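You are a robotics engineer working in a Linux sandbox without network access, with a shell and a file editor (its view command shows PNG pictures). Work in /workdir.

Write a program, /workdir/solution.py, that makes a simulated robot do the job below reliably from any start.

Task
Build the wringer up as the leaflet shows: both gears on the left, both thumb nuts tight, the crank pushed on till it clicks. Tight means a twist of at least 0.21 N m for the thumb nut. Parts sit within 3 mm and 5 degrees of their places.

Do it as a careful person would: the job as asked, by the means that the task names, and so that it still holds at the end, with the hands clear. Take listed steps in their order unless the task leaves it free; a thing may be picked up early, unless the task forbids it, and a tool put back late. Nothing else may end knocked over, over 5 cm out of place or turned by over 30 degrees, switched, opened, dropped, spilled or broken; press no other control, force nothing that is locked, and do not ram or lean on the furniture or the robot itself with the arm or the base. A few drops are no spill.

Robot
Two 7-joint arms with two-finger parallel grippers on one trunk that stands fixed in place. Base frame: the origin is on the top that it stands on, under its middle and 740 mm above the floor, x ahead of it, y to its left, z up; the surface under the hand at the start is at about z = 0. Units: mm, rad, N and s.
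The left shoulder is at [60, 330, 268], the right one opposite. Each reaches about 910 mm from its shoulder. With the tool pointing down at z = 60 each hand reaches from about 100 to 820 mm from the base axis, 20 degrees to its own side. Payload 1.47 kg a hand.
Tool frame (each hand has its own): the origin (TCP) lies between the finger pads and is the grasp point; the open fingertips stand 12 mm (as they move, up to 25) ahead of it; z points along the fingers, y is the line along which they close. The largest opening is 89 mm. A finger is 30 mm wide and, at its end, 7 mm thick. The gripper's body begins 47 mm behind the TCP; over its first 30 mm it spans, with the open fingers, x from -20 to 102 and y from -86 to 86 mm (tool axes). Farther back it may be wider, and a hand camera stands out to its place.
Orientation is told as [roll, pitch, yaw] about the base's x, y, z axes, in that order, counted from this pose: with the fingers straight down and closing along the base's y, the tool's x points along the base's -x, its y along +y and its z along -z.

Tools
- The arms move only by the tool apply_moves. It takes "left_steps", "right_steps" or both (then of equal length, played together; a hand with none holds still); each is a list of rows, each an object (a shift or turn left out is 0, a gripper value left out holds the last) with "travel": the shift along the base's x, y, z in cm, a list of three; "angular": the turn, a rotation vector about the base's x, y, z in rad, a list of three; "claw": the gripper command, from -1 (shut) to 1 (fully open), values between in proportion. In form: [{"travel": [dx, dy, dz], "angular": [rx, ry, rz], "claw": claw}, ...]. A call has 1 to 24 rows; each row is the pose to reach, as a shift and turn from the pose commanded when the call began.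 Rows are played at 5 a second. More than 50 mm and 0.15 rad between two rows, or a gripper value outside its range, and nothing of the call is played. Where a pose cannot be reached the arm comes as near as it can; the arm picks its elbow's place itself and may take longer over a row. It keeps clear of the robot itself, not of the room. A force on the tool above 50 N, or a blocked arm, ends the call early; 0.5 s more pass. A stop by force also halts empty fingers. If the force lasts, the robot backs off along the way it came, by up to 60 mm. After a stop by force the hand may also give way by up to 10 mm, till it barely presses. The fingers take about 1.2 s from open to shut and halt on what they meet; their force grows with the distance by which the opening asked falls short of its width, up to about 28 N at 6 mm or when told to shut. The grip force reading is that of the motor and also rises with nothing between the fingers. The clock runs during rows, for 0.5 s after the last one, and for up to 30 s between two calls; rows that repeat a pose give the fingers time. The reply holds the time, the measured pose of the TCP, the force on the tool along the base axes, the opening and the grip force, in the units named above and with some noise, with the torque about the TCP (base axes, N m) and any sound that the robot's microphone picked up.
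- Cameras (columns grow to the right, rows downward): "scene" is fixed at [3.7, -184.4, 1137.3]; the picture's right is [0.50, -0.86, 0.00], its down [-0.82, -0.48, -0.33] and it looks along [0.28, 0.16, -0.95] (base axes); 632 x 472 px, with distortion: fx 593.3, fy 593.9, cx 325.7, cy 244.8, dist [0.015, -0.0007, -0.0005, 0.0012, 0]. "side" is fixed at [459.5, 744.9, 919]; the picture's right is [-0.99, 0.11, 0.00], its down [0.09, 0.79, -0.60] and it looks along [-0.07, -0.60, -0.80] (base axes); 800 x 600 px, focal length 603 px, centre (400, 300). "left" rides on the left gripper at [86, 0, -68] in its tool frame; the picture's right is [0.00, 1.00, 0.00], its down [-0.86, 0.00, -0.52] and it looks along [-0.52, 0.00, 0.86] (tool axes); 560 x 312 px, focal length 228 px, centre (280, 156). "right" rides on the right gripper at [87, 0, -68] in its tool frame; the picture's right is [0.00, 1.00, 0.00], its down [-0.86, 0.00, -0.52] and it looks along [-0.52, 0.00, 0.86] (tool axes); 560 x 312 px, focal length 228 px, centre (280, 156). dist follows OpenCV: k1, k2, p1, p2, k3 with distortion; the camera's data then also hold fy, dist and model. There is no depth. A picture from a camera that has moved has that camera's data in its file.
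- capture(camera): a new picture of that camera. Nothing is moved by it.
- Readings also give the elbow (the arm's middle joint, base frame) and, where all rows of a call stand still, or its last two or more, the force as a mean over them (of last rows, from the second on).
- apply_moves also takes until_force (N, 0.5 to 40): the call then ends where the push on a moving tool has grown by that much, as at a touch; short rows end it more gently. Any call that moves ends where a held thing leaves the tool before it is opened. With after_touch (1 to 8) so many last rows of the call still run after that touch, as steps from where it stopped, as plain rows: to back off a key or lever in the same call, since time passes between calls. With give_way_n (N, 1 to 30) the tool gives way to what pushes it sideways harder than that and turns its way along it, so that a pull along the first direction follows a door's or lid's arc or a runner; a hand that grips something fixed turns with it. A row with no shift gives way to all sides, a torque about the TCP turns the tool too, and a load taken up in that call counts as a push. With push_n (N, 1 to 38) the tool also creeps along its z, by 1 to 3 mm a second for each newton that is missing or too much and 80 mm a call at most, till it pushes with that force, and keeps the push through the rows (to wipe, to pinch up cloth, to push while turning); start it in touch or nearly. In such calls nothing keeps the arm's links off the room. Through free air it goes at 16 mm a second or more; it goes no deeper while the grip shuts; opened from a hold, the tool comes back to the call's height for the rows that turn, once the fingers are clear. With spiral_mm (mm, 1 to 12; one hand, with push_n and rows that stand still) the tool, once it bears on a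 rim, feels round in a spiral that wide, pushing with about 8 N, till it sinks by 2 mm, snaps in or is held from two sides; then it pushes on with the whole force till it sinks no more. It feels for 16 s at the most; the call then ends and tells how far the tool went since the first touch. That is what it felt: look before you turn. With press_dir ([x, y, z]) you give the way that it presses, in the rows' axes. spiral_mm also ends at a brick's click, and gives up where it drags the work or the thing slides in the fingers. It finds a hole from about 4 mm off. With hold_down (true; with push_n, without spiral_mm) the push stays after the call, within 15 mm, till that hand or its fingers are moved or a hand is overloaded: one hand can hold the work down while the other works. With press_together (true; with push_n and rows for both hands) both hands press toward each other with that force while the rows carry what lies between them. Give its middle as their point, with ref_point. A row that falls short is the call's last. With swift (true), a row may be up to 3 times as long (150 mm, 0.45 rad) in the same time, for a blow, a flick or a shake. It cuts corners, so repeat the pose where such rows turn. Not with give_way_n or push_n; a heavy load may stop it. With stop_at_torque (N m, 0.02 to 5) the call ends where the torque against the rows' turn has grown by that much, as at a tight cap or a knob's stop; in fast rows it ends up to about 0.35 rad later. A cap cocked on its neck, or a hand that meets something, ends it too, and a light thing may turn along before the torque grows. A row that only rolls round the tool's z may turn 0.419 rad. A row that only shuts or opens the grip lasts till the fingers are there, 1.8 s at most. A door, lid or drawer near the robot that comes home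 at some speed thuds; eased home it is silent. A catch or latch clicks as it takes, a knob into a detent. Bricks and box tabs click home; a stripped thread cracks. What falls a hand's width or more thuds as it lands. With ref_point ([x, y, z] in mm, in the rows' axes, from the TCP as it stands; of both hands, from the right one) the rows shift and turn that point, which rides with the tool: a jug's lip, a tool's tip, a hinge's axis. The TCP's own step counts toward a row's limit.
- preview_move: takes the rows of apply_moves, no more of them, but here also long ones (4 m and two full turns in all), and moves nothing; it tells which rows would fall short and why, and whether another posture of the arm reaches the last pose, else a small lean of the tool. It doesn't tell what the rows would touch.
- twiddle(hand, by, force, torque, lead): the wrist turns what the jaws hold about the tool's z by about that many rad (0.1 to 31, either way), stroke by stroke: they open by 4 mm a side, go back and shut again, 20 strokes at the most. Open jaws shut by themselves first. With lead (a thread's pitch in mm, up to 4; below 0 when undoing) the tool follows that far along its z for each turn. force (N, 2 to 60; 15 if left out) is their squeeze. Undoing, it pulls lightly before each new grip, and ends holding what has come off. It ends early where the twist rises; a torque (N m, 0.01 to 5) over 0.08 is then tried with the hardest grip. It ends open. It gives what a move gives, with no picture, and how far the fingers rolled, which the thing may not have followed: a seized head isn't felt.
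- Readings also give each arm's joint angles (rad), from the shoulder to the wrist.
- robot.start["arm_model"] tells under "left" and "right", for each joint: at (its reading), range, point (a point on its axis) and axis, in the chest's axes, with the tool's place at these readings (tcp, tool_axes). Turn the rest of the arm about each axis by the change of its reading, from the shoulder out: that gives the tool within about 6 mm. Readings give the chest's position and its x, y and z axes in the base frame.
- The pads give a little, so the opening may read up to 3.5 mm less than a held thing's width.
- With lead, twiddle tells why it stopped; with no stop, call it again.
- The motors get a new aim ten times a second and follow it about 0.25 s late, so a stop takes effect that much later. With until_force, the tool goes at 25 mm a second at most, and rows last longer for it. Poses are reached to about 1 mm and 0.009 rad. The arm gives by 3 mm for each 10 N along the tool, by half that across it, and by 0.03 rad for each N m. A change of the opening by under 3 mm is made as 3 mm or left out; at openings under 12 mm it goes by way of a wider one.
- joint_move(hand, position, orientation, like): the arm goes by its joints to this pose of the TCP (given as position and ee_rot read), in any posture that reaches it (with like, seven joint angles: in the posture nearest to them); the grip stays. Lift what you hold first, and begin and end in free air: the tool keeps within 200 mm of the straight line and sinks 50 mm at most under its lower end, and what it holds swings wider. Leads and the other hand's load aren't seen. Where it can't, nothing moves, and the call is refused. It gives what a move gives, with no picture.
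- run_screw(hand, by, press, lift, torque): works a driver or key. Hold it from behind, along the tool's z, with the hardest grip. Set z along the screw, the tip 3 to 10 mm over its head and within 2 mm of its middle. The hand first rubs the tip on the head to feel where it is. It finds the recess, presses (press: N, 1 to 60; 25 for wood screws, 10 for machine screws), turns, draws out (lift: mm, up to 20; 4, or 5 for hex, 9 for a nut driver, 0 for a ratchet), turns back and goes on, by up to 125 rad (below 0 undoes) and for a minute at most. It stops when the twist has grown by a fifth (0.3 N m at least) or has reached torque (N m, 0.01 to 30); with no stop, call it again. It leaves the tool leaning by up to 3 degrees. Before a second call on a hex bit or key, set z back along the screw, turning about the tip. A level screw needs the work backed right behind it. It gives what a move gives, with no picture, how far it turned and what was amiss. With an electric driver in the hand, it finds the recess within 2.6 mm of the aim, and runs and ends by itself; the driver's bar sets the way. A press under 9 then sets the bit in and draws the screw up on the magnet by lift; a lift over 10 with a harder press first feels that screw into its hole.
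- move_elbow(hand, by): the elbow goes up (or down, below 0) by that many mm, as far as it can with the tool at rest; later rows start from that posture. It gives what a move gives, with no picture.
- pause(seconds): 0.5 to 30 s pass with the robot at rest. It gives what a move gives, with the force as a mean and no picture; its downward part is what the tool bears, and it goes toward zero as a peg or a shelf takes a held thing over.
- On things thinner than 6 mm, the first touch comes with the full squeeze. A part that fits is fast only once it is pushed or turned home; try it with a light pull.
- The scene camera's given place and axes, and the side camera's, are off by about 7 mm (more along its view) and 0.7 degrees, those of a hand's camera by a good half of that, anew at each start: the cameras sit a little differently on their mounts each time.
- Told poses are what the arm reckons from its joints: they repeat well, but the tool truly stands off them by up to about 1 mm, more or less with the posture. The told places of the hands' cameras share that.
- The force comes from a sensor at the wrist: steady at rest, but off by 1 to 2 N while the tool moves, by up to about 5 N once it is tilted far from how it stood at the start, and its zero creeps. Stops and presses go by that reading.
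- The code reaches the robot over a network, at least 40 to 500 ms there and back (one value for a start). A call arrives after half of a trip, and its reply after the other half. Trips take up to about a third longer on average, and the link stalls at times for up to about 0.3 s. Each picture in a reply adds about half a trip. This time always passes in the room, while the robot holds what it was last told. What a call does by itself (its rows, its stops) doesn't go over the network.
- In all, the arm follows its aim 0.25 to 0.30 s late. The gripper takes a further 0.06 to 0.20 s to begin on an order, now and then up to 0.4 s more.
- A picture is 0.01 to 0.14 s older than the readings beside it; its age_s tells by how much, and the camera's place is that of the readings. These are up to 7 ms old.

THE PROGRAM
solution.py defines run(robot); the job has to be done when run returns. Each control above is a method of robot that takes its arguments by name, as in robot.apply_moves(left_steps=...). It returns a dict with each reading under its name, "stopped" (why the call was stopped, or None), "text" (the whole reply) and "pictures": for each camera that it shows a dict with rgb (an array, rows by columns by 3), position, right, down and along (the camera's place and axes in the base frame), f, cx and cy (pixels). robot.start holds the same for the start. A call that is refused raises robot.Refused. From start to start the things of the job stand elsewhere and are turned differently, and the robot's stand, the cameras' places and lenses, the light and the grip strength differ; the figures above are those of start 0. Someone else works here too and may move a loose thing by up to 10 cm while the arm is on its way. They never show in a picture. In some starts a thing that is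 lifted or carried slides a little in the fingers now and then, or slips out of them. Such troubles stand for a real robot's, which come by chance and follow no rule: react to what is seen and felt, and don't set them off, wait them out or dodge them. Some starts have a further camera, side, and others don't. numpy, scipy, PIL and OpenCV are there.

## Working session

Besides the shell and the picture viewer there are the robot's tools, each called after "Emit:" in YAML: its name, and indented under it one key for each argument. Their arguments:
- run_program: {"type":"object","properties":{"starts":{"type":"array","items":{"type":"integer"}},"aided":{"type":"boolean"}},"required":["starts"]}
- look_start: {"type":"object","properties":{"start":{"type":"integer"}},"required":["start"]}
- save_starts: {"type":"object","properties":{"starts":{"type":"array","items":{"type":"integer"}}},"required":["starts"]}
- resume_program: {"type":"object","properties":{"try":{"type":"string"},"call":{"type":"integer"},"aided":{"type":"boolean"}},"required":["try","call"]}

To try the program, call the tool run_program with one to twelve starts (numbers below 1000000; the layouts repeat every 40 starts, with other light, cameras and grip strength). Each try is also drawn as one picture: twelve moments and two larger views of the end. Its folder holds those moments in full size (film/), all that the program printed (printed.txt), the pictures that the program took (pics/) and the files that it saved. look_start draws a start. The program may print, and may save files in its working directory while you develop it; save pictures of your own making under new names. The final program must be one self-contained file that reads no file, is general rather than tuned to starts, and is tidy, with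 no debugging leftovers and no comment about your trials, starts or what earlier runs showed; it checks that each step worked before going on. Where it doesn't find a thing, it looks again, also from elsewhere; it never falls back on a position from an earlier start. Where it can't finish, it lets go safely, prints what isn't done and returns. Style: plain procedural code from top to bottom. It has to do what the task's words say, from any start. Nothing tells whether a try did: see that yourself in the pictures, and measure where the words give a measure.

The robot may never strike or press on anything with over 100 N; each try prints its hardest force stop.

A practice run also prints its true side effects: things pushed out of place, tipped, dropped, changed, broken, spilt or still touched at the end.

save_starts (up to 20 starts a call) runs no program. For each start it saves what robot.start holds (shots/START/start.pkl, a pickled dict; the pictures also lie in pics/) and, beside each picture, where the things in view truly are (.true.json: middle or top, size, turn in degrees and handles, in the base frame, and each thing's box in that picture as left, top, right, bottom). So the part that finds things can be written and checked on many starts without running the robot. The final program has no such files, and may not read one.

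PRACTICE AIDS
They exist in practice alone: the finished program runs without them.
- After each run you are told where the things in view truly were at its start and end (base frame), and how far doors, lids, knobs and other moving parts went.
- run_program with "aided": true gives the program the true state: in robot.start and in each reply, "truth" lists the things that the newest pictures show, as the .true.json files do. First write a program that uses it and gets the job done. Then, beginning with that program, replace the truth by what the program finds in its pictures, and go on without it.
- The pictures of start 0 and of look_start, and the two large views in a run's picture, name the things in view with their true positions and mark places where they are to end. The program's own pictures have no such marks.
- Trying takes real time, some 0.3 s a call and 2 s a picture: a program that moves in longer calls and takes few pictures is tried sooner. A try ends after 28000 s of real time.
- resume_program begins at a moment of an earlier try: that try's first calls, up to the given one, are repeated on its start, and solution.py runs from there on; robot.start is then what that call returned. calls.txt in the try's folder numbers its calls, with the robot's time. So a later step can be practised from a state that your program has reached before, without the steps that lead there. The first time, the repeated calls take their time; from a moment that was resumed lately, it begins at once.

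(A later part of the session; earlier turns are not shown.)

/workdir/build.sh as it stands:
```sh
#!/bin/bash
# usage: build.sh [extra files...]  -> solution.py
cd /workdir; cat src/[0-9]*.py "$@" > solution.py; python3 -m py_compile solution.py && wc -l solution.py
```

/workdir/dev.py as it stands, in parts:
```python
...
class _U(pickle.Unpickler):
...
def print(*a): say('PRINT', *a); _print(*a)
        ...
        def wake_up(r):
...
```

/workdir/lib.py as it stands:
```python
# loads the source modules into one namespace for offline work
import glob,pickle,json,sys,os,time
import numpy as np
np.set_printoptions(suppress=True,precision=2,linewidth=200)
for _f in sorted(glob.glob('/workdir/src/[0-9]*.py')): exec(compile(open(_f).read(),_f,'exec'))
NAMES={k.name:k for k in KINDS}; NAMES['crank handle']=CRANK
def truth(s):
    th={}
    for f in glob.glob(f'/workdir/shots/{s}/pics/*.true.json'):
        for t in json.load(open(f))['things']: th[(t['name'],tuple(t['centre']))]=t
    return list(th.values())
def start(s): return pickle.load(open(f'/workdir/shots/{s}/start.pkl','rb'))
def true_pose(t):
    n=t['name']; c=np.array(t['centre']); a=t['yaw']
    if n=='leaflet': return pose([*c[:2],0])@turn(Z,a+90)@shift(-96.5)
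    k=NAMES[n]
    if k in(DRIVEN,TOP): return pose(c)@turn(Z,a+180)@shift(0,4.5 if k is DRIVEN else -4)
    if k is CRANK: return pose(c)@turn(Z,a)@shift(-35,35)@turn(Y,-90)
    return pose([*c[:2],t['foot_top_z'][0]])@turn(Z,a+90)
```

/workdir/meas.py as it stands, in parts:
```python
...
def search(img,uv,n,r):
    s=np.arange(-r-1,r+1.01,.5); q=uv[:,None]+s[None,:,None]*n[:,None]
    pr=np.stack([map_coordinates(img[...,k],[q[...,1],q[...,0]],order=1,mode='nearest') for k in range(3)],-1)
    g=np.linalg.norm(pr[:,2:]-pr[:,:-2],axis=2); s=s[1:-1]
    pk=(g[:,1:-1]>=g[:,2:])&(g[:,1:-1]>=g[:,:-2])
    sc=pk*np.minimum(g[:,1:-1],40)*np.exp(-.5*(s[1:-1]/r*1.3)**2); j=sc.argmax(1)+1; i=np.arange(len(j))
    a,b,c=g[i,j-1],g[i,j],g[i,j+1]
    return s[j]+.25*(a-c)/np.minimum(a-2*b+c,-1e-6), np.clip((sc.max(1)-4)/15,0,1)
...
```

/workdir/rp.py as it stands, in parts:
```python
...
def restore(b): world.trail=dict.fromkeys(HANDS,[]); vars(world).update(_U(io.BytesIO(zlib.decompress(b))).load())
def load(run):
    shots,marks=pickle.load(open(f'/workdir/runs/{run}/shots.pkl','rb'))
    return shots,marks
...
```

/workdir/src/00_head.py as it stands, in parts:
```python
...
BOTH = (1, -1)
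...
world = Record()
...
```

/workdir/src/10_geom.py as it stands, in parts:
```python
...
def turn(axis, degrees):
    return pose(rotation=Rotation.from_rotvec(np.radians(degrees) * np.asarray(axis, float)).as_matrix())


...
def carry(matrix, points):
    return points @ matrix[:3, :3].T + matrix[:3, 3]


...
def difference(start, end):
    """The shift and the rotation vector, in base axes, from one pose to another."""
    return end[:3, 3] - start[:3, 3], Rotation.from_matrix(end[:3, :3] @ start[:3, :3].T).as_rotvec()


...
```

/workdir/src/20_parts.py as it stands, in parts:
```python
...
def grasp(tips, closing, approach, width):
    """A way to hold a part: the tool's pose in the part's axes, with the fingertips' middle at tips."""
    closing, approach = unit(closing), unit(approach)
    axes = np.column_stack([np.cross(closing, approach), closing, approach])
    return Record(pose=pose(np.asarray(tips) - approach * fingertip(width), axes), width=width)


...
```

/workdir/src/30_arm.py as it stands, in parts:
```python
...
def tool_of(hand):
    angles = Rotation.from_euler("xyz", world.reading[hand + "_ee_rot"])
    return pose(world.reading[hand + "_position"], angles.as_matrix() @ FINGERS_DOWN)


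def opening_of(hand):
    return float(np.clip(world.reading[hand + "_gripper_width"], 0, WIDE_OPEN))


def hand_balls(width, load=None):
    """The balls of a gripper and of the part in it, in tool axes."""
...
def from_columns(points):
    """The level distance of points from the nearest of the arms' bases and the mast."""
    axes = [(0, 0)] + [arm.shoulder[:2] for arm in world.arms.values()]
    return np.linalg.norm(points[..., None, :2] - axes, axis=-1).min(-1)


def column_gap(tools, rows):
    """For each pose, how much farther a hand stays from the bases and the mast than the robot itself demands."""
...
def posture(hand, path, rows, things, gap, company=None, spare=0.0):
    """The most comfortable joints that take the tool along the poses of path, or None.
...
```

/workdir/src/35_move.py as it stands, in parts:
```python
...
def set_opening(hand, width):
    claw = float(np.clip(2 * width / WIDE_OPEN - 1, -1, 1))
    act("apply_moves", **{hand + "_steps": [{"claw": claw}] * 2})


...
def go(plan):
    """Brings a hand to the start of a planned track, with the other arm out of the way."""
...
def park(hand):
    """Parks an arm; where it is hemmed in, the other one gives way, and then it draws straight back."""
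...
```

```bash
cd /workdir && awk '/===== left thumb nut/{f=1} f' runs/043_start250/log.txt | cut -c1-330 | head -90; cat rp.py; cat mkres.py
```

```text
[583 997] ===== left thumb nut
[591 1013] examine 0.82 [ 0.1 -0.2  0. ] cpu 0.0
[596 1021] pick_up thumb nut left sup 0.82 moved [-0.2 -0.3  0. ] width 26.3 cost 0.2 lean 0 cpu 0.8
[601 1026]    joint_move left [235.5, -16.2, 225.9] [-0.5, 1.2, 0.6] 0.0 | heard: thud, thud / stopped (left hand): the held thing left the tool; the commanded pose is now the measured one
[601 1028] PRINT left thumb nut: the thumb nut left the left hand
[601 1028] ===== left thumb nut
[608 1040] identify 1 views at [ 17.5 264.6   0. ]: thumb nut 0.91 [ 17.7 266.3  13.7] up [-1.  0.  0.] cpu 0.8
[612 1050] identify 2 views at [ 17.5 264.6   0. ]: thumb nut 0.96 [ 17.5 266.4  13.7] up [-1.  0.  0.] cpu 1.9
[612 1050] find_again thumb nut cpu 7.4
[619 1062] examine 0.91 [0.2 0.2 0. ] cpu 0.0
[624 1070] pick_up thumb nut right sup 0.91 moved [-0.8 -0.4  0. ] width 26.9 cost 0.1 lean 0 cpu 0.6
[628 1074]    joint_move right [505.1, -270.8, 165.4] [0.0, 1.2, 1.2] 0.0 | heard: thud / stopped (right hand): the held thing left the tool; the commanded pose is now the measured one
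[628 1075] PRINT left thumb nut: the thumb nut left the right hand
[628 1075] ===== left thumb nut
[635 1087] identify 1 views at [ 657.5 -290.4    0. ]: thumb nut 0.96 [ 655.9 -290.     6.6] up [ 0. -0.  1.] cpu 0.6
[639 1094] identify 2 views at [ 657.5 -290.4    0. ]: thumb nut 0.90 [ 655.7 -290.2    6.6] up [-0. -0.  1.] cpu 1.7
[639 1094] find_again thumb nut cpu 3.7
[639 1094] plan_relay False cpu 43.7
[639 1094] plan_relay True cpu 4.4
[646 1132] examine 0.91 [0.2 0.1 0. ] cpu 0.0
[651 1140] pick_up thumb nut right sup 0.91 moved [-0.7  0.1  0. ] width 28.0 cost 0.6 lean 20 cpu 0.4
[657 1148]    apply_moves right [526.7, -203.4, 31.3] [0.2, 0.5, 1.4] 28.0 | stopped in row 7 (right hand): the force on the tool changed by as much as was asked; the commanded pose now lies on the row's line, as far along as the tool got
[666 1169] identify 1 views at [ 525.5 -201.     0. ]: thumb nut 0.91 [ 525.7 -201.5    6.6] up [-0.  0.  1.] cpu 0.1
[672 1180] identify 2 views at [ 525.5 -201.     0. ]: thumb nut 0.95 [ 525.7 -201.4    6.6] up [-0. -0.  1.] cpu 0.2
[672 1180] put_down thumb nut at [ 526.3 -202.6   30.6] cpu 6.5
[679 1189] examine 0.94 [0.1 0.1 0. ] cpu 0.0
[684 1197] pick_up thumb nut right sup 0.94 moved [0.1 0.  0. ] width 26.9 cost 0.1 lean 0 cpu 0.5
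[689 1203] route none cpu 4.2
[689 1203] route none cpu 5.9
[689 1203] route none cpu 6.9
[689 1203] route none cpu 5.6
[689 1203] route none cpu 5.8
[689 1203] route none cpu 7.3
[689 1203] route none cpu 5.9
[689 1203] route none cpu 6.1
[689 1203] route none cpu 5.5
[689 1203] route none cpu 6.5
[689 1203] route none cpu 4.5
[689 1203] route none cpu 5.9
[689 1203] route none cpu 3.4
[693 1243] post_watcher ['left', 'right'] cam [-265.  162.  356.] cpu 84.0
[696 1244] measure_grip 2 sup 0.85 change [ 0.8  0.5 -0.6  0.   0.1  0. ] at [  20.6  108.3  212.5   -0.    -0.2 -120. ]  cpu 0.5
[701 1249] measure_grip 2 sup 0.80 change [-0.  -0.   0.2  0.   0.1  0. ] at [  19.6  111.2  189.     0.4    0.6 -120. ]  cpu 0.4
[703 1252] insert at [  19.9  109.8  178.1   -0.2   -0.3 -120. ] F [-1.3, -1.9, 1.4] cpu 0.4
[703 1252] route none cpu 1.4
[703 1252] route none cpu 1.2
[703 1252] route none cpu 2.9
[703 1252] route none cpu 2.1
[703 1252] route none cpu 2.5
[703 1252] route none cpu 1.6
[703 1252] route none cpu 1.8
[703 1252] route none cpu 1.1
[704 1252]    apply_moves left [273.7, -33.5, 294.5] [-1.2, 2.0, 0.4] 88.5 | left hand out of reach, approached as far as the arm can: row 5 (row 5: the arm would meet the other arm; short by 5.0 mm and 0.0 rad)
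[704 1268] route none cpu 1.1
[704 1268] route none cpu 1.8
[704 1268] route none cpu 1.9
[704 1268] route none cpu 2.0
[704 1268] route none cpu 1.3
[705 1268]    apply_moves left [272.9, -34.1, 295.8] [-1.7, 2.0, 0.7] 88.5 | left hand out of reach, approached as far as the arm can: row 1 (row 1: the arm would meet the other arm; short by 6.0 mm and 0.0 rad)
[705 1278] route none cpu 1.1
[712 1292] centre_on_nut 9.0 moved [ 0.1  0.2 -0.2] cpu 0.0
[713 1292]    twiddle right [359.7, 60.2, 201.9] [0.2, 0.5, 1.6] 41.2 | fingers rolled: 18.5 / strokes: 7
[714 1357] centre_on_nut 5.3 moved [-0.4 -0.1  0.9] cpu 0.0
[715 1357]    twiddle right [360.0, 59.8, 198.9] [-0.1, 0.5, 1.5] 40.9 | fingers rolled: 15.708 / strokes: 6
[716 1421] centre_on_nut 2.2 moved [0.  0.  1.1] cpu 0.0
[717 1421]    twiddle right [360.1, 60.0, 200.1] [-0.3, -0.2, 1.5] 41.2 | fingers rolled: 3.944 / strokes: 4 / stopped: the twist at the wrist rose to the torque asked for
[717 1457] tighten True cpu 0.1
[722 1461] inspect [ 0.3  0.4  1.8 -0.4  0.8 -0. ] sup 0.85  cpu 0.2
[722 1461] do_step ok cpu 171.3
[722 1461] ===== right thumb nut
[722 1461] plan_relay False cpu 36.2
[722 1461] plan_rescue True cpu 186.3
[723 1494] route none cpu 7.1
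[723 1494] route none cpu 5.9
[723 1494] route none cpu 4.4
[724 1515] route none cpu 3.8
[724 1515] route none cpu 3.7
[724 1515] route none cpu 4.9
[724 1515] route none cpu 2.6
[724 1515] route none cpu 2.9
[724 1515] route none cpu 3.2
[730 1548]    apply_moves left [-4.5, 239.0, 71.6] [-1.2, 1.0, 0.7] 24.4 | left hand out of reach, approached as far as the arm can: row 9 (row 9: the arm would meet the robot's body; short by 4.0 mm and 0.0 rad)
[732 1553] examine 0.88 [-0.2 -0.5  0.1] cpu 0.0
[733 1553]    apply_moves left [-4.6, 238.9, 71.8] [-1.2, 0.9, 0.7] 24.4 | left hand out of reach, approached as far as the arm can: row 1 (row 1: the arm would meet the robot's body; short by 9.0 mm and 0.0 rad)
[733 1554] PRINT right thumb nut: the left hand does not reach the thumb nut
[735 1557] ===== right thumb nut
[735 1557] plan_relay False cpu 25.0
[735 1557] plan_rescue True cpu 151.9
[742 1596] examine 0.94 [-0.   0.9  0. ] cpu 0.0
[743 1596]    apply_moves left [-2.5, 238.0, 68.0] [-1.3, 1.2, 0.1] 24.4 | left hand out of reach, approached as far as the arm can: row 1 (row 1: the arm would meet the robot's body; short by 8.0 mm and 0.0 rad)
# offline replay of a dev run
from lib import *
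import zlib,io,__main__
class _U(pickle.Unpickler):
    def persistent_load(s, p): k = (KINDS + [FRAME])[p[1]]; return k if p[0] == 'k' else k.shape
def rv(m): return np.r_[m[:3, 3], np.degrees(Rotation.from_matrix(m[:3, :3]).as_rotvec())]
def restore(b): world.trail=dict.fromkeys(HANDS,[]); vars(world).update(_U(io.BytesIO(zlib.decompress(b))).load())
def load(run):
    shots,marks=pickle.load(open(f'/workdir/runs/{run}/shots.pkl','rb'))
    return shots,marks
def pic(sh): return {**sh[2],'rgb':cv2.imdecode(sh[2]['rgb'],1)}
def view_of(sh):
    world.reading=sh[3]; v=make_view(sh[1],pic(sh)); v.rgb=pic(sh)['rgb']; v.truth=sh[4]; v.n=sh[0]; return v
def at(shots,marks,name,n):
    "restore the last mark of that name at or before call n; give the first group of views after it"
    m=[m for m in marks if m[0]==name and m[1]<=n][-1]; restore(m[2])
    g=[s for s in shots if s[0]>m[1]]; vs=[g[0]]+[s for s in g[1:2] if s[0]==g[0][0]+1]
    return [view_of(s) for s in vs]
def overlay(v,things,k=3,others=(),box=None,dots=True):
    im=cv2.resize(v.rgb[...,::-1],None,fx=k,fy=k,interpolation=cv2.INTER_CUBIC); allp=[]
    for i,t in enumerate(things):
        e=visible_edges(v,t,[o for o in (*things,*others) if o is not t])
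        if i==0: allp=e.pixels
        if dots:
          for p,c in zip(e.pixels,e.contour):
            cv2.circle(im,tuple(np.round((p+.5)*k*4-2).astype(int)),4,[(255,0,255) if c else (255,255,0),(0,255,255)][min(i,1)],-1,shift=2)
    if box and len(allp):
        c=(allp.min(0)+allp.max(0))/2*k; x0=int(np.clip(c[0]-box[0]/2,0,im.shape[1]-box[0])); y0=int(np.clip(c[1]-box[1]/2,0,im.shape[0]-box[1])); im=im[y0:y0+box[1],x0:x0+box[0]]
    elif box: im=cv2.resize(im,box)
    return im
def mosaic(ims,cols,name='v/a.png',k=1):
    ims=[cv2.resize(i,None,fx=k,fy=k,interpolation=cv2.INTER_AREA if k<1 else cv2.INTER_CUBIC) if k!=1 else i for i in ims]
    while len(ims)%cols: ims.append(0*ims[0])
    cv2.imwrite(name,np.vstack([np.hstack(ims[i:i+cols]) for i in range(0,len(ims),cols)]))
def held(): return next(p for p in world.load.values() if p)
def tr(v,name): return [(t['centre'],t['yaw'],t.get('tilt')) for t in v.truth or [] if t['name']==name]
import sys,base64,glob
run,call=sys.argv[1:3]; f=glob.glob(f'runs/{run}/ck_*_{call}.bin')[0]; si=int(f.split('ck_')[1][:2])
open('res.py','w').write(f"\nRESUME = ({si}, {call}, {base64.b64encode(open(f,'rb').read()).decode()!r})\n")
```

```bash
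cd /workdir && sed -n 218,335p runs/043_start250/log.txt | grep -v "route none" | cut -c1-420; grep -l "robot's body" runs/*/log.txt | wc -l; grep -h "would meet the robot's body" runs/0[34]*/log.txt | cut -c1-250 | head -60
```

```text
[735 1557] ===== right thumb nut
[735 1557] plan_relay False cpu 25.0
[735 1557] plan_rescue True cpu 151.9
[742 1596] examine 0.94 [-0.   0.9  0. ] cpu 0.0
[743 1596]    apply_moves left [-2.5, 238.0, 68.0] [-1.3, 1.2, 0.1] 24.4 | left hand out of reach, approached as far as the arm can: row 1 (row 1: the arm would meet the robot's body; short by 8.0 mm and 0.0 rad)
[743 1597] PRINT right thumb nut: the left hand does not reach the thumb nut
[745 1600] ===== right thumb nut
[745 1600] plan_relay False cpu 15.7
[745 1600] plan_rescue True cpu 140.8
[750 1634]    apply_moves left [-2.6, 238.7, 75.6] [-1.1, 1.2, 0.2] 24.4 | left hand out of reach, approached as far as the arm can: row 10 (row 10: the arm would meet the robot's body; short by 8.0 mm and 0.0 rad)
[750 1638] PRINT right thumb nut: the left hand does not reach the thumb nut
[752 1641] ===== right thumb nut
[752 1641] plan_relay False cpu 9.7
[752 1641] plan_rescue True cpu 130.9
[757 1675]    apply_moves left [-2.4, 238.4, 71.2] [-1.5, 1.3, 0.7] 19.3 | left hand out of reach, approached as far as the arm can: row 10 (row 10: the arm would meet the robot's body; short by 3.0 mm and 0.0 rad)
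[759 1681] examine 0.93 [-0.6 -1.1  0.1] cpu 0.0
[760 1681]    apply_moves left [-2.4, 238.3, 71.4] [-1.5, 1.2, 0.7] 19.3 | left hand out of reach, approached as far as the arm can: row 1 (row 1: the arm would meet the robot's body; short by 9.0 mm and 0.0 rad)
[760 1682] PRINT right thumb nut: the left hand does not reach the thumb nut
[762 1685] ===== right thumb nut
[762 1685] plan_relay False cpu 10.7
[762 1685] plan_rescue True cpu 163.3
[769 1724] examine 0.95 [ 0.  -0.1  0.1] cpu 0.0
[770 1724]    apply_moves left [-2.6, 238.9, 69.8] [-1.3, 1.2, 1.0] 29.1 | left hand out of reach, approached as far as the arm can: row 1 (row 1: the arm would meet the robot's body; short by 7.0 mm and 0.0 rad)
[770 1725] PRINT right thumb nut: the left hand does not reach the thumb nut
[772 1728] ===== right thumb nut
[772 1728] plan_relay False cpu 5.9
[772 1728] plan_rescue True cpu 96.8
[777 1763]    apply_moves left [-2.8, 239.2, 79.3] [-1.4, 1.2, 0.8] 19.3 | left hand out of reach, approached as far as the arm can: row 9 (row 9: the arm would meet the robot's body; short by 3.0 mm and 0.0 rad)
[777 1767] PRINT right thumb nut: the left hand does not reach the thumb nut
[779 1770] ===== right thumb nut
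[779 1770] plan_relay False cpu 3.8
[779 1770] plan_rescue True cpu 168.2
[784 1805]    apply_moves left [-2.1, 238.8, 71.9] [-0.7, 2.0, 0.8] 19.3 | left hand out of reach, approached as far as the arm can: row 10 (row 10: the arm would meet the robot's body; short by 5.0 mm and 0.0 rad)
[786 1810] examine 0.83 [-0.7 -0.5  0.2] cpu 0.0
[787 1810]    apply_moves left [-2.0, 238.6, 72.0] [-0.7, 1.8, 0.9] 19.3 | left hand out of reach, approached as far as the arm can: row 1 (row 1: the arm would meet the robot's body; short by 9.0 mm and 0.0 rad)
[787 1811] PRINT right thumb nut: the left hand does not reach the thumb nut
[789 1814] ===== right thumb nut
[789 1814] plan_relay False cpu 2.4
[789 1814] plan_rescue False cpu 268.4
[797 1857] examine 0.00 [0. 0. 0.] cpu 0.0
[798 1857]    apply_moves left [-8.4, 244.5, 81.0] [-1.8, 1.9, 0.7] 0.0 | left hand out of reach, approached as far as the arm can: row 2 (row 2: the arm would meet the robot's body; short by 4.0 mm and 0.0 rad)
[798 1858] PRINT right thumb nut: the left hand does not reach the thumb nut
[800 1861] ===== right thumb nut
[800 1861] plan_relay False cpu 0.9
[800 1861] plan_rescue False cpu 235.3
[808 1902] examine 0.00 [0. 0. 0.] cpu 0.0
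[809 1902]    apply_moves left [-10.0, 245.3, 82.8] [-2.1, 2.5, 0.8] 0.0 | left hand out of reach, approached as far as the arm can: row 2 (row 2: the arm would meet the robot's body; short by 6.0 mm and 0.0 rad)
[809 1904] PRINT right thumb nut: the left hand does not reach the thumb nut
[811 1906] ===== right thumb nut
[811 1906] plan_relay False cpu 0.5
[811 1906] plan_rescue False cpu 175.4
[813 1942] REFUSED joint_move left it found no way there; nothing moved
[813 1942]    from [2.72, 0.49, 0.11, 1.94, 0.03, 1.96, 0.21] to [2.37, 0.64, 0.03, 1.74, -0.05, 1.98, -1.58] other [1.28, -0.16, -1.87, 1.5, -0.01, 1.9, 0.71] [-158.4  118.1  121.1   54.2  116.3   81.4]
[813 1942]    preview every row is in reach
[815 1944] REFUSED joint_move left it found no way there; nothing moved
[815 1944]    from [2.52, 0.56, 0.18, 1.95, 0.09, 2.12, -0.61] to [2.37, 0.64, 0.03, 1.74, -0.05, 1.98, -1.58] other [1.28, -0.16, -1.87, 1.5, -0.01, 1.9, 0.71] [-158.4  118.1  121.1   54.2  116.3   81.4]
[815 1944]    preview every row is in reach
[817 1945] REFUSED joint_move left it found no way there; nothing moved
[817 1945]    from [2.52, 0.56, 0.18, 1.95, 0.09, 2.12, -0.61] to [2.37, 0.64, 0.03, 1.74, -0.05, 1.98, -1.58] other [1.28, -0.16, -1.87, 1.5, -0.01, 1.9, 0.71] [-158.4  118.1  121.1   54.2  116.3   81.4]
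[817 1945]    preview every row is in reach
[819 1946] REFUSED joint_move left it found no way there; nothing moved
[819 1946]    from [2.4, 0.59, 0.26, 1.96, 0.17, 1.98, -0.74] to [2.37, 0.64, 0.03, 1.74, -0.05, 1.98, -1.58] other [1.28, -0.16, -1.87, 1.5, -0.01, 1.9, 0.71] [-158.4  118.1  121.1   54.2  116.3   81.4]
[819 1946]    preview every row is in reach
[820 1946] PRINT right thumb nut: no clear way for the left arm
[820 1946] ===== right thumb nut
[820 1946] plan_relay False cpu 0.5
[820 1946] plan_rescue False cpu 146.4
[827 1988] examine 0.96 [0.7 0.3 0. ] cpu 0.0
[828 1988]    apply_moves left [-13.7, 243.9, 53.2] [-1.6, 1.6, 0.7] 0.0 | left hand out of reach, approached as far as the arm can: row 8 (row 8: the arm would meet the robot's body; short by 3.0 mm and 0.0 rad)
[829 1991]    apply_moves left [-13.9, 243.7, 53.3] [-1.6, 1.6, 0.7] 0.0 | left hand out of reach, approached as far as the arm can: row 1 (row 1: the arm would meet the robot's body; short by 8.0 mm and 0.0 rad)
[829 1992] PRINT right thumb nut: the left hand does not reach the thumb nut
[831 1997] ===== right thumb nut
[831 1997] plan_relay True cpu 21.5
[839 2034] examine 0.97 [-0.2  0.1  0. ] cpu 0.0
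[840 2034]    apply_moves left [-6.4, 237.3, 62.8] [-1.1, 1.2, 1.1] 20.7 | left hand out of reach, approached as far as the arm can: row 1 (row 1: the arm would meet the robot's body; short by 6.0 mm and 0.0 rad)
[840 2035] PRINT right thumb nut: the left hand does not reach the thumb nut
[842 2038] ===== right thumb nut
[842 2038] plan_relay False cpu 19.4
[842 2038] plan_rescue False cpu 178.8
[848 2103] PRINT right thumb nut: no clear way for the right arm
[848 2103] ===== right thumb nut
[848 2103] plan_relay False cpu 24.0
[848 2103] plan_rescue True cpu 150.1
[859 2164] examine 0.92 [ 0.2  0.2 -0.1] cpu 0.0
[860 2164]    apply_moves left [-4.6, 238.0, 65.9] [-0.8, 1.8, 1.5] 17.9 | left hand out of reach, approached as far as the arm can: row 1 (row 1: the arm would meet the robot's body; short by 7.0 mm and 0.0 rad)
[860 2165] PRINT right thumb nut: the left hand does not reach the thumb nut
[862 2168] ===== right thumb nut
[862 2168] plan_relay False cpu 24.3
[862 2168] plan_rescue False cpu 263.5
[870 2212] examine 0.96 [0.4 0.3 0. ] cpu 0.0
[871 2212]    apply_moves left [-14.4, 243.5, 52.9] [-1.5, 2.0, 0.5] 0.0 | left hand out of reach, approached as far as the arm can: row 8 (row 8: the arm would meet the robot's body; short by 7.0 mm and 0.0 rad)
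[871 2216] PRINT right thumb nut: the left hand does not reach the thumb nut
[873 2220] ===== right thumb nut
[873 2220] plan_relay True cpu 11.8
[881 2248] examine 0.87 [-0.1 -0.3  0.1] cpu 0.0
[882 2248]    apply_moves left [-4.6, 237.4, 62.3] [-1.0, 1.9, 0.8] 20.7 | left hand out of reach, approached as far as the arm can: row 1 (row 1: the arm would meet the robot's body; short by 5.0 mm and 0.0 rad)
[882 2248] PRINT right thumb nut: the left hand does not reach the thumb nut
[884 2252] PRINT Giving up: the right thumb nut could not be fitted. Not done: right thumb nut, near feed board, far feed board, crank.
[888 2261] END real 5637 cpu 3260
31
[623 1486]    apply_moves left [178.6, -359.6, 51.1] [1.1, 0.8, 0.1] 43.3 | left hand out of reach, approached as far as the arm can: row 3 (row 3: the arm would meet the robot's body; short by 6.0 mm and 0.0 rad)
[633 1510]    apply_moves left [176.2, -361.6, 59.9] [1.3, 0.7, 0.2] 43.3 | left hand out of reach, approached as far as the arm can: row 2 (row 2: the arm would meet the robot's body; short by 5.0 mm and 0.0 rad)
[643 1540]    apply_moves left [178.7, -361.5, 48.4] [1.3, 0.8, -0.1] 43.3 | left hand out of reach, approached as far as the arm can: row 3 (row 3: the arm would meet the robot's body; short by 4.0 mm and 0.0 rad)
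[644 1542]    apply_moves left [178.9, -361.4, 48.5] [1.6, 1.1, -0.1] 43.3 | left hand out of reach, approached as far as the arm can: row 1 (row 1: the arm would meet the robot's body; short by 9.0 mm and 0.0 rad)
[654 1564]    apply_moves left [175.6, -362.6, 64.1] [1.3, 0.6, 0.1] 43.3 | left hand out of reach, approached as far as the arm can: row 2 (row 2: the arm would meet the robot's body; short by 9.0 mm and 0.0 rad)
[730 1548]    apply_moves left [-4.5, 239.0, 71.6] [-1.2, 1.0, 0.7] 24.4 | left hand out of reach, approached as far as the arm can: row 9 (row 9: the arm would meet the robot's body; short by 4.0 mm and 0.0 rad)
[733 1553]    apply_moves left [-4.6, 238.9, 71.8] [-1.2, 0.9, 0.7] 24.4 | left hand out of reach, approached as far as the arm can: row 1 (row 1: the arm would meet the robot's body; short by 9.0 mm and 0.0 rad)
[743 1596]    apply_moves left [-2.5, 238.0, 68.0] [-1.3, 1.2, 0.1] 24.4 | left hand out of reach, approached as far as the arm can: row 1 (row 1: the arm would meet the robot's body; short by 8.0 mm and 0.0 rad)
[750 1634]    apply_moves left [-2.6, 238.7, 75.6] [-1.1, 1.2, 0.2] 24.4 | left hand out of reach, approached as far as the arm can: row 10 (row 10: the arm would meet the robot's body; short by 8.0 mm and 0.0 rad)
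[757 1675]    apply_moves left [-2.4, 238.4, 71.2] [-1.5, 1.3, 0.7] 19.3 | left hand out of reach, approached as far as the arm can: row 10 (row 10: the arm would meet the robot's body; short by 3.0 mm and 0.0 rad)
[760 1681]    apply_moves left [-2.4, 238.3, 71.4] [-1.5, 1.2, 0.7] 19.3 | left hand out of reach, approached as far as the arm can: row 1 (row 1: the arm would meet the robot's body; short by 9.0 mm and 0.0 rad)
[770 1724]    apply_moves left [-2.6, 238.9, 69.8] [-1.3, 1.2, 1.0] 29.1 | left hand out of reach, approached as far as the arm can: row 1 (row 1: the arm would meet the robot's body; short by 7.0 mm and 0.0 rad)
[777 1763]    apply_moves left [-2.8, 239.2, 79.3] [-1.4, 1.2, 0.8] 19.3 | left hand out of reach, approached as far as the arm can: row 9 (row 9: the arm would meet the robot's body; short by 3.0 mm and 0.0 rad)
[784 1805]    apply_moves left [-2.1, 238.8, 71.9] [-0.7, 2.0, 0.8] 19.3 | left hand out of reach, approached as far as the arm can: row 10 (row 10: the arm would meet the robot's body; short by 5.0 mm and 0.0 rad)
[787 1810]    apply_moves left [-2.0, 238.6, 72.0] [-0.7, 1.8, 0.9] 19.3 | left hand out of reach, approached as far as the arm can: row 1 (row 1: the arm would meet the robot's body; short by 9.0 mm and 0.0 rad)
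[798 1857]    apply_moves left [-8.4, 244.5, 81.0] [-1.8, 1.9, 0.7] 0.0 | left hand out of reach, approached as far as the arm can: row 2 (row 2: the arm would meet the robot's body; short by 4.0 mm and 0.0 rad)
[809 1902]    apply_moves left [-10.0, 245.3, 82.8] [-2.1, 2.5, 0.8] 0.0 | left hand out of reach, approached as far as the arm can: row 2 (row 2: the arm would meet the robot's body; short by 6.0 mm and 0.0 rad)
[828 1988]    apply_moves left [-13.7, 243.9, 53.2] [-1.6, 1.6, 0.7] 0.0 | left hand out of reach, approached as far as the arm can: row 8 (row 8: the arm would meet the robot's body; short by 3.0 mm and 0.0 rad)
[829 1991]    apply_moves left [-13.9, 243.7, 53.3] [-1.6, 1.6, 0.7] 0.0 | left hand out of reach, approached as far as the arm can: row 1 (row 1: the arm would meet the robot's body; short by 8.0 mm and 0.0 rad)
[840 2034]    apply_moves left [-6.4, 237.3, 62.8] [-1.1, 1.2, 1.1] 20.7 | left hand out of reach, approached as far as the arm can: row 1 (row 1: the arm would meet the robot's body; short by 6.0 mm and 0.0 rad)
[860 2164]    apply_moves left [-4.6, 238.0, 65.9] [-0.8, 1.8, 1.5] 17.9 | left hand out of reach, approached as far as the arm can: row 1 (row 1: the arm would meet the robot's body; short by 7.0 mm and 0.0 rad)
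[871 2212]    apply_moves left [-14.4, 243.5, 52.9] [-1.5, 2.0, 0.5] 0.0 | left hand out of reach, approached as far as the arm can: row 8 (row 8: the arm would meet the robot's body; short by 7.0 mm and 0.0 rad)
[882 2248]    apply_moves left [-4.6, 237.4, 62.3] [-1.0, 1.9, 0.8] 20.7 | left hand out of reach, approached as far as the arm can: row 1 (row 1: the arm would meet the robot's body; short by 5.0 mm and 0.0 rad)
[777 1359]    apply_moves left [176.4, -360.5, 59.9] [-0.7, 0.9, 0.3] 42.8 | left hand out of reach, approached as far as the arm can: row 2 (row 2: the arm would meet the robot's body; short by 5.0 mm and 0.0 rad)
[787 1381]    apply_moves left [179.0, -359.4, 50.3] [-0.6, 0.7, 0.4] 42.8 | left hand out of reach, approached as far as the arm can: row 3 (row 3: the arm would meet the robot's body; short by 6.0 mm and 0.0 rad)
[788 1383]    apply_moves left [179.3, -359.2, 50.3] [-0.6, 0.8, 0.5] 42.8 | left hand out of reach, approached as far as the arm can: row 1 (row 1: the arm would meet the robot's body; short by 9.0 mm and 0.0 rad)
[798 1407]    apply_moves left [179.0, -358.7, 51.4] [-0.4, 0.4, 0.5] 42.8 | left hand out of reach, approached as far as the arm can: row 3 (row 3: the arm would meet the robot's body; short by 7.0 mm and 0.0 rad)
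[808 1431]    apply_moves left [176.0, -360.1, 65.2] [-0.7, 0.2, 0.3] 42.8 | left hand out of reach, approached as far as the arm can: row 1 (row 1: the arm would meet the robot's body; short by 3.0 mm and 0.0 rad)
[473 855]    apply_moves left [189.5, -315.4, 45.3] [0.3, -0.4, 0.4] 32.0 | left hand out of reach, approached as far as the arm can: row 2 (row 2: the arm would meet the robot's body; short by 9.0 mm and 0.0 rad)
```

```bash
cd /workdir && ./build.sh && cat lib.py | head -30 && cat > t_x.py <<'EOF'
from rp import *
import re,glob
for f in sorted(glob.glob('runs/*/log.txt')):
    L=[l for l in open(f) if "would meet the robot's body" in l and 'apply_moves' in l]
    if not L: continue
    run=f.split('/')[1]
    if int(run[:3])<30: continue
    try: shots,marks=load(run)
    except Exception as e: continue
    restore(marks[0][2])
    for l in L:
        n=int(l[1:].split()[0]); h=l.split('apply_moves ')[1].split()[0]
        s=[s for s in shots if abs(s[0]-n)<=1]
        if not s: continue
        world.reading=s[0][3]; t=tool_of(h); 
        pos=np.array(eval(re.search(r'\[[-\d., ]+\]',l.split('apply_moves')[1]).group(0)))
        t[:3,3]=pos
        w=opening_of(h); rows=hand_balls(w)
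        pts=carry(t,rows[:,:3]); d=from_columns(pts)-rows[:,3]; i=d.argmin()
        print(run,n,h,pos,'w',w,'z',t[:3,2].round(2).tolist(),'y',t[:3,1].round(2).tolist(),'gap',column_gap([t],rows).round(1),'nearest',round(d[i],1),pts[i].round(),rows[i].round())
EOF
python3 t_x.py
```

```text
2310 solution.py
# loads the source modules into one namespace for offline work
import glob,pickle,json,sys,os,time
import numpy as np
np.set_printoptions(suppress=True,precision=2,linewidth=200)
for _f in sorted(glob.glob('/workdir/src/[0-9]*.py')): exec(compile(open(_f).read(),_f,'exec'))
NAMES={k.name:k for k in KINDS}; NAMES['crank handle']=CRANK
def truth(s):
    th={}
    for f in glob.glob(f'/workdir/shots/{s}/pics/*.true.json'):
        for t in json.load(open(f))['things']: th[(t['name'],tuple(t['centre']))]=t
    return list(th.values())
def start(s): return pickle.load(open(f'/workdir/shots/{s}/start.pkl','rb'))
def true_pose(t):
    n=t['name']; c=np.array(t['centre']); a=t['yaw']
    if n=='leaflet': return pose([*c[:2],0])@turn(Z,a+90)@shift(-96.5)
    k=NAMES[n]
    if k in(DRIVEN,TOP): return pose(c)@turn(Z,a+180)@shift(0,4.5 if k is DRIVEN else -4)
    if k is CRANK: return pose(c)@turn(Z,a)@shift(-35,35)@turn(Y,-90)
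    return pose([*c[:2],t['foot_top_z'][0]])@turn(Z,a+90)
043_start250 730 left [ -4.5 239.   71.6] w 24.4 z [0.34, 0.43, -0.83] y [-0.78, 0.62, 0.0] gap [16.8] nearest 86.8 [ -3. 266.  60.] [-12.  16.  21.   4.]
043_start250 733 left [ -4.6 238.9  71.8] w 24.4 z [0.32, 0.45, -0.84] y [-0.82, 0.58, 0.0] gap [18.] nearest 88.0 [ 21. 247.  61.] [-12. -16.  21.   4.]
043_start250 743 left [ -2.5 238.   68. ] w 24.4 z [0.31, 0.46, -0.83] y [-0.83, 0.56, 0.0] gap [17.5] nearest 87.5 [ -3. 265.  57.] [-12.  16.  21.   4.]
043_start250 750 left [ -2.6 238.7  75.6] w 24.4 z [0.3, 0.45, -0.84] y [-0.83, 0.56, 0.0] gap [17.] nearest 87.0 [ 22. 248.  64.] [-12. -16.  21.   4.]
043_start250 757 left [ -2.4 238.4  71.2] w 19.3 z [0.31, 0.46, -0.83] y [-0.83, 0.56, -0.0] gap [16.5] nearest 86.5 [ 21. 249.  60.] [-12. -13.  21.   4.]
043_start250 760 left [ -2.4 238.3  71.4] w 19.3 z [0.31, 0.47, -0.83] y [-0.83, 0.56, 0.0] gap [16.6] nearest 86.6 [ 21. 249.  60.] [-12. -13.  21.   4.]
043_start250 770 left [ -2.6 238.9  69.8] w 29.1 z [0.29, 0.43, -0.86] y [-0.83, 0.56, 0.0] gap [17.7] nearest 87.7 [ 24. 246.  58.] [-12. -18.  21.   4.]
043_start250 777 left [ -2.8 239.2  79.3] w 19.3 z [0.3, 0.44, -0.85] y [-0.83, 0.56, 0.0] gap [16.4] nearest 86.4 [ 20. 249.  67.] [-12. -13.  21.   4.]
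043_start250 784 left [ -2.1 238.8  71.9] w 19.3 z [0.31, 0.46, -0.83] y [-0.83, 0.55, -0.0] gap [16.] nearest 86.0 [ 21. 249.  61.] [-12. -13.  21.   4.]
043_start250 787 left [ -2.  238.6  72. ] w 19.3 z [0.31, 0.46, -0.83] y [-0.83, 0.56, 0.0] gap [16.2] nearest 86.2 [ 21. 249.  61.] [-12. -13.  21.   4.]
043_start250 798 left [ -8.4 244.5  81. ] w 0.0 z [0.75, 0.63, -0.18] y [0.64, -0.77, -0.0] gap [13.3] nearest 83.3 [  6. 262.  89.] [12. -4. 21.  4.]
043_start250 809 left [-10.  245.3  82.8] w 0.0 z [0.75, 0.63, -0.17] y [0.64, -0.77, -0.0] gap [13.7] nearest 83.7 [  5. 262.  91.] [12. -4. 21.  4.]
043_start250 828 left [-13.7 243.9  53.2] w 0.0 z [0.77, 0.53, -0.34] y [0.28, 0.19, 0.94] gap [17.] nearest 87.0 [ -3. 265.  50.] [12.  4. 21.  4.]
043_start250 840 left [ -6.4 237.3  62.8] w 20.7 z [0.39, 0.54, -0.74] y [0.81, -0.59, -0.0] gap [18.4] nearest 82.9 [  3. 250. 183.] [ 92.   0. -79.  16.]
043_start250 860 left [ -4.6 238.   65.9] w 17.9 z [0.33, 0.5, -0.8] y [-0.83, 0.56, -0.0] gap [17.2] nearest 87.2 [ 18. 249.  56.] [-12. -13.  21.   4.]
043_start250 871 left [-14.4 243.5  52.9] w 0.0 z [0.78, 0.53, -0.34] y [0.28, 0.19, 0.94] gap [17.8] nearest 87.8 [ -4. 265.  49.] [12.  4. 21.  4.]
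043_start250 882 left [ -4.6 237.4  62.3] w 20.7 z [0.38, 0.55, -0.74] y [0.82, -0.57, -0.0] gap [17.5] nearest 81.3 [  5. 250. 183.] [ 92.   0. -79.  16.]
043_start253 777 left [ 176.4 -360.5   59.9] w 42.8 z [-0.3, -0.18, -0.94] y [0.5, -0.87, 0.01] gap [16.6] nearest 86.6 [ 148. -348.   45.] [-12. -25.  20.   4.]
043_start253 787 left [ 179.  -359.4   50.3] w 42.8 z [-0.5, -0.28, -0.82] y [0.5, -0.87, -0.0] gap [16.5] nearest 86.5 [ 148. -348.   41.] [-12. -25.  20.   4.]
043_start253 798 left [ 179.  -358.7   51.4] w 42.8 z [-0.5, -0.28, -0.82] y [-0.5, 0.87, 0.0] gap [16.4] nearest 86.4 [ 148. -347.   42.] [12. 25. 20.  4.]
043_start253 808 left [ 176.  -360.1   65.2] w 42.8 z [-0.3, -0.17, -0.94] y [-0.5, 0.86, -0.0] gap [13.4] nearest 72.4 [ 125. -390.  171.] [ 92.   0. -79.  16.]
```

```bash
cd /workdir && ls -lt *.py | head -50; grep -l preview *.py; cat x_arm.py | head -60; cat colstat.py | head -30
```

```text
-rw-r--r-- 1 agent agent    963 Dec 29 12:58 t_x.py
-rw-r--r-- 1 agent agent 113317 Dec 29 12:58 solution.py
-rw-r--r-- 1 agent agent   1204 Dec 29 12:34 x_nut.py
-rw-r--r-- 1 agent agent    142 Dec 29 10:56 e.py
-rw-r--r-- 1 agent agent   1219 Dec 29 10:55 t_spring.py
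-rw-r--r-- 1 agent agent 113005 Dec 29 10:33 sol_041.py
-rw-r--r-- 1 agent agent   8600 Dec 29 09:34 dev.py
-rw-r--r-- 1 agent agent     75 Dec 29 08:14 stop1.py
-rw-r--r-- 1 agent agent 423287 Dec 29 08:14 res.py
-rw-r--r-- 1 agent agent    533 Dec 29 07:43 jlog.py
-rw-r--r-- 1 agent agent   1364 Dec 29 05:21 drop3.py
-rw-r--r-- 1 agent agent   1541 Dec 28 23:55 t_mem.py
-rw-r--r-- 1 agent agent   1383 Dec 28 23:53 t_hit.py
-rw-r--r-- 1 agent agent   1209 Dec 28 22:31 t_unused.py
-rw-r--r-- 1 agent agent   1107 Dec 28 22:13 x7.py
-rw-r--r-- 1 agent agent    608 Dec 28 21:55 t_y.py
-rw-r--r-- 1 agent agent   2759 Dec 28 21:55 t_plan.py
-rw-r--r-- 1 agent agent    137 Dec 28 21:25 stop.py
-rw-r--r-- 1 agent agent    233 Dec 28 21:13 mkres.py
-rw-r--r-- 1 agent agent   2240 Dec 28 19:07 rp.py
-rw-r--r-- 1 agent agent   3891 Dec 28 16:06 drop.py
-rw-r--r-- 1 agent agent   1787 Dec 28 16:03 t_lost.py
-rw-r--r-- 1 agent agent    559 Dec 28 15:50 x1.py
-rw-r--r-- 1 agent agent   1485 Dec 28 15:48 t_fail.py
-rw-r--r-- 1 agent agent   1103 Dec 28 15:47 x_arm.py
-rw-r--r-- 1 agent agent    994 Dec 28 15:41 t_cr2.py
-rw-r--r-- 1 agent agent   1503 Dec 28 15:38 t_crank.py
-rw-r--r-- 1 agent agent    577 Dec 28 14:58 fv.py
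-rw-r--r-- 1 agent agent   1824 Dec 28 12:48 t_drop.py
-rw-r--r-- 1 agent agent   1353 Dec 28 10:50 t_bound.py
-rw-r--r-- 1 agent agent   1753 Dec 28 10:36 x6.py
-rw-r--r-- 1 agent agent    810 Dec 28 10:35 hist.py
-rw-r--r-- 1 agent agent    551 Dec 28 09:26 x2.py
-rw-r--r-- 1 agent agent    608 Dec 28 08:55 ed.py
-rw-r--r-- 1 agent agent    947 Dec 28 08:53 exp.py
-rw-r--r-- 1 agent agent   1230 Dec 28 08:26 t_map.py
-rw-r--r-- 1 agent agent    660 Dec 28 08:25 t_crop.py
-rw-r--r-- 1 agent agent    821 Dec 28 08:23 t_ortho.py
-rw-r--r-- 1 agent agent   3277 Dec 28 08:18 c1.py
-rw-r--r-- 1 agent agent    989 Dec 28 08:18 lib.py
-rw-r--r-- 1 agent agent   1361 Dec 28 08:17 t_meas.py
-rw-r--r-- 1 agent agent   2357 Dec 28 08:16 t_cal.py
-rw-r--r-- 1 agent agent    512 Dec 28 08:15 t_close.py
-rw-r--r-- 1 agent agent   1080 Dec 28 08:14 t_cal2.py
-rw-r--r-- 1 agent agent    550 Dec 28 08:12 t_view.py
-rw-r--r-- 1 agent agent   1100 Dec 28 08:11 t_route.py
-rw-r--r-- 1 agent agent    705 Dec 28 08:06 t_plan0.py
-rw-r--r-- 1 agent agent   1902 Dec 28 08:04 t_det.py
-rw-r--r-- 1 agent agent   2104 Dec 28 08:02 colstat.py
-rw-r--r-- 1 agent agent    827 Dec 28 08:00 leaf.py
dev.py
x3.py


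def run(robot):
    wake_up(robot)
    park('left'); park('right')
    arm = world.arms['right']; j = np.array([0.47, 0.27, -0.73, 2.42, 0.01, 1.65, 2.95])
    j0 = np.array([0.18, -0.58, 0.22, 2.53, -0.18, 1.83, 2.7])
    for jj in (j0, j):
        t = tool_poses(arm, jj[None])[0]
        r = act('joint_move', hand='right', position=t[:3, 3].tolist(), orientation=Rotation.from_matrix(t[:3, :3] @ FINGERS_DOWN).as_euler('xyz').tolist(), like=jj.tolist())
        print(joints_of('right').round(2), r['stopped'])
    set_opening('right', 28.5)
    t = world.commanded['right']; goal = pose([177, -389.2, 68.8], t[:3, :3]); way = unit(Z - t[:3, 2])
    glide('right', goal, 10, guard=7); print(joints_of('right').round(2), tool_of('right')[:3, 3])
    for k in range(1, 5):
        glide('right', pose(-way * 8 * k) @ goal, 10, guard=7); print(k, joints_of('right').round(2), tool_of('right')[:3, 3], world.reading['right_elbow'], world.reading['text'][-300:] if world.reading['stopped'] else '')
        robot.capture(camera='scene')
        if world.reading['stopped']: break
    glide('right', t)
from lib import *
out={}
for s in range(40):
    st=start(s); T=[t for t in truth(s) if t['name']!='leaflet']
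    for cam in('left','right'):
        c=st['pictures'][cam]; rgb=cv2.GaussianBlur(c['rgb'],(0,0),.7).astype(float)+1
        A=np.stack([c['right'],c['down'],c['along']],1)
        lg=np.log(rgb); ch=lg-lg.mean(2,keepdims=True); grey=(np.abs(ch).max(2)<.15)&(rgb.mean(2)>60); lit=grey&(rgb.mean(2)>np.median(rgb.mean(2)[grey])); white=np.median(rgb[lit],0)
        n=rgb/white; hsv=cv2.cvtColor(n.astype(np.float32),cv2.COLOR_RGB2HSV)
        out.setdefault('white',[]).append([*white/white[1]*100])
        out.setdefault('tablelit',[]).extend(hsv[lit][::3000]*[1,100,100]); out.setdefault('tableshade',[]).extend(hsv[grey&~lit][::3000]*[1,100,100])
        for t in T:
            q=(np.array([*t['centre'][:2],t['foot_top_z'][1]-4])-c['position'])@A
            if q[2]<50: continue
            u,v=(q[:2]/q[2]*c['f']+[280,156]).round().astype(int)
            if not(8<u<552 and 8<v<200): continue
            p=hsv[v-5:v+6,u-5:u+6].reshape(-1,3)
            if t['name'] not in('drip pan',):
                p=p[np.argsort(-p[:,1]*p[:,2])[:25]]
            out.setdefault(t['name'],[]).append(np.median(p,0)*[1,100,100])
        g=hsv[(hsv[...,0]>100)&(hsv[...,0]<170)&(hsv[...,1]>.25)&(hsv[...,2]>.15)]
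        out.setdefault('green',[]).extend(g[::200]*[1,100,100])
for k,v in out.items():
    v=np.array(v); v[:,0]=np.where(v[:,0]>320,v[:,0]-360,v[:,0]); print(f'{k:16s}',len(v),*[np.percentile(v[:,i],[3,15,50,85,97]).round().astype(int) for i in range(3)])
ims=[start(s)['pictures'][h]['rgb'][...,::-1] for s in range(0,24,2) for h in('left','right')]
cv2.imwrite('v/a.png',cv2.resize(np.vstack([np.hstack(ims[i:i+4]) for i in range(0,24,4)]),None,fx=.8,fy=.8,interpolation=cv2.INTER_AREA))
for n in glob.glob('runs/006_start0/*.pkl')[:14]:
    c,r=pickle.load(open(n,'rb')); o=[]
    for h in HANDS:
        world.reading=r; L=invert(tool_of(h))@pose(c['position'],squared_up([c['right'],c['down'],c['along']]))
```

```bash
cd /workdir && cat > x_col.py <<'EOF'


def run(robot):
    import re
    wake_up(robot)
    park('left'); park('right')
    hand = 'left'; base = np.array([*world.arms[hand].shoulder[:2], 0])
    for heading, width in ((-30, 24), (-110, 24)):
        out = turn(Z, heading)[:3, 0]
        def tool(dist, z, lean, roll):
            a = np.radians(lean); along = -np.cos(a) * Z - np.sin(a) * out
            return grasp(base + out * dist + z * Z, np.cross(Z, out) * roll, along, width).pose
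        plan = None
        for roll in BOTH:
            t = tool(150, 110, 40, roll)
            if t[2, 0] > 0:
                plan = posture(hand, [t], hand_balls(width), [], 0); break
        print('heading', heading, 'roll', roll, plan is not None)
        if plan is None: continue
        set_opening(hand, width); go(plan)
        for lean in (35, 55, 75):
            for z in (3, 10, 18, 26, 40, 70, 130):
                res = None
                dists = np.arange(130, 40, -4)
                rows = []
                for d in dists:
                    tr, sp = difference(world.commanded[hand], tool(d, z + 15.5 * np.sin(np.radians(lean)), lean, roll))
                    rows.append({'travel': (tr / 10).tolist(), 'angular': sp.tolist()})
                text = robot.preview_move(left_steps=rows)['text']
                m = re.search(r'row (\d+)[^\d]', text)
                k = int(m.group(1)) - 1 if m else None
                t = tool(dists[k], z + 15.5 * np.sin(np.radians(lean)), lean, roll) if m else None
                print(heading, lean, z, dists[k] if m else None, column_gap([t], hand_balls(width)).round(1) if m else '', text[:230].replace('\n', ' / '))
EOF
./build.sh x_col.py
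```

```text
2343 solution.py
```

Emit:
run_program:
  starts: [250]

```text
start 250: the program ran to its end; ended at 17 s after 25 calls; force stops 0; side effects: none; picture: runs/045_start250/film.png
truly, at the start (base frame, mm): drip pan middle [402.0, -302.0, 10.0], turned -80.0 degrees; bearing fork middle [458.0, -114.0, 25.0], turned 146.0 degrees; bearing fork middle [163.0, -83.0, 25.0], turned -36.0 degrees; driven roller middle [249.0, 261.0, 30.0], turned -180.0 degrees; top roller middle [323.0, 269.0, 30.0], turned -180.0 degrees; pressure block middle [219.0, -352.0, 11.0], turned 80.0 degrees; pressure block middle [279.0, -411.0, 11.0], turned 22.0 degrees; pressure spring middle [274.0, -462.0, 9.0], turned 9.0 degrees; pressure spring middle [67.0, -427.0, 9.0], turned -18.0 degrees; top bar middle [530.0, -385.0, 17.0], turned -90.0 degrees; feed board middle [397.0, 281.0, 16.0], turned -89.0 degrees; feed board middle [478.0, 266.0, 16.0], turned -95.0 degrees; thumb nut middle [242.0, -265.0, 7.0], turned -96.0 degrees; thumb nut middle [415.0, -485.0, 7.0], turned 118.0 degrees; crank handle middle [589.0, 292.0, 12.0], turned -25.0 degrees; leaflet middle [642.0, -23.0, 133.0], turned -88.0 degrees
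truly, at the end (base frame, mm): drip pan middle [402.0, -302.0, 10.0], turned -80.0 degrees; bearing fork middle [458.0, -114.0, 25.0], turned 146.0 degrees; bearing fork middle [163.0, -83.0, 25.0], turned -36.0 degrees; driven roller middle [249.0, 261.0, 30.0], turned -180.0 degrees; top roller middle [323.0, 269.0, 30.0], turned -180.0 degrees; pressure block middle [219.0, -352.0, 11.0], turned 80.0 degrees; pressure block middle [279.0, -411.0, 11.0], turned 22.0 degrees; pressure spring middle [274.0, -462.0, 9.0], turned 9.0 degrees; pressure spring middle [67.0, -427.0, 9.0], turned -18.0 degrees; top bar middle [530.0, -385.0, 17.0], turned -90.0 degrees; feed board middle [397.0, 281.0, 16.0], turned -89.0 degrees; feed board middle [478.0, 266.0, 16.0], turned -95.0 degrees; thumb nut middle [242.0, -265.0, 7.0], turned -96.0 degrees; thumb nut middle [415.0, -485.0, 7.0], turned 118.0 degrees; crank handle middle [589.0, 292.0, 12.0], turned -25.0 degrees; float chamber middle [275.0, 625.0, 18.0], turned -90.0 degrees
by 5.0 mm and 0.0 rad; no clear posture reaches the last pose from here)
-30 55 26 86 [10.1] left hand would fall short: row 12, 13, 14, 15, 16, 17, 18, 19, 20, 21, 22, 23 (row 12: the arm would meet the robot's body; short by 5.0 mm and 0.0 rad; no clear posture reaches the last pose from here)
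-30 55 40 86 [10.1] left hand would fall short: row 12, 13, 14, 15, 16, 17, 18, 19, 20, 21, 22, 23 (row 12: the arm would meet the robot's body; short by 5.0 mm and 0.0 rad; no clear posture reaches the last pose from here)
-30 55 70 82 [6.2] left hand would fall short: row 13, 14, 15, 16, 17, 18, 19, 20, 21, 22, 23 (row 13: the arm would meet the robot's body; short by 5.0 mm and 0.0 rad; no clear posture reaches the last pose from here)
-30 55 130 74 [9.3] left hand would fall short: row 15, 16, 17, 18, 19, 20, 21, 22, 23 (row 15: the arm would meet the robot's body; short by 5.0 mm and 0.0 rad; no clear posture reaches the last pose from here)
-30 75 3 82 [11.1] left hand would fall short: row 13, 14, 15, 16, 17, 18, 19, 20, 21, 22, 23 (row 13: the arm would meet the robot's body; short by 4.0 mm and 0.0 rad; no clear posture reaches the last pose from here)
-30 75 10 82 [10.3] left hand would fall short: row 13, 14, 15, 16, 17, 18, 19, 20, 21, 22, 23 (row 13: the arm would meet the robot's body; short by 4.0 mm and 0.0 rad; no clear posture reaches the last pose from here)
-30 75 18 82 [10.3] left hand would fall short: row 13, 14, 15, 16, 17, 18, 19, 20, 21, 22, 23 (row 13: the arm would meet the robot's body; short by 4.0 mm and 0.0 rad; no clear posture reaches the last pose from here)
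-30 75 26 82 [10.3] left hand would fall short: row 13, 14, 15, 16, 17, 18, 19, 20, 21, 22, 23 (row 13: the arm would meet the robot's body; short by 4.0 mm and 0.0 rad; no clear posture reaches the last pose from here)
-30 75 40 82 [10.3] left hand would fall short: row 13, 14, 15, 16, 17, 18, 19, 20, 21, 22, 23 (row 13: the arm would meet the robot's body; short by 4.0 mm and 0.0 rad; no clear posture reaches the last pose from here)
-30 75 70 78 [6.4] left hand would fall short: row 14, 15, 16, 17, 18, 19, 20, 21, 22, 23 (row 14: the arm would meet the robot's body; short by 6.0 mm and 0.0 rad; no clear posture reaches the last pose from here)
-30 75 130 70 [9.6] left hand would fall short: row 16, 17, 18, 19, 20, 21, 22, 23 (row 16: the arm would meet the robot's body; short by 4.0 mm and 0.0 rad; no clear posture reaches the last pose from here)
heading -110 roll 1 False
```

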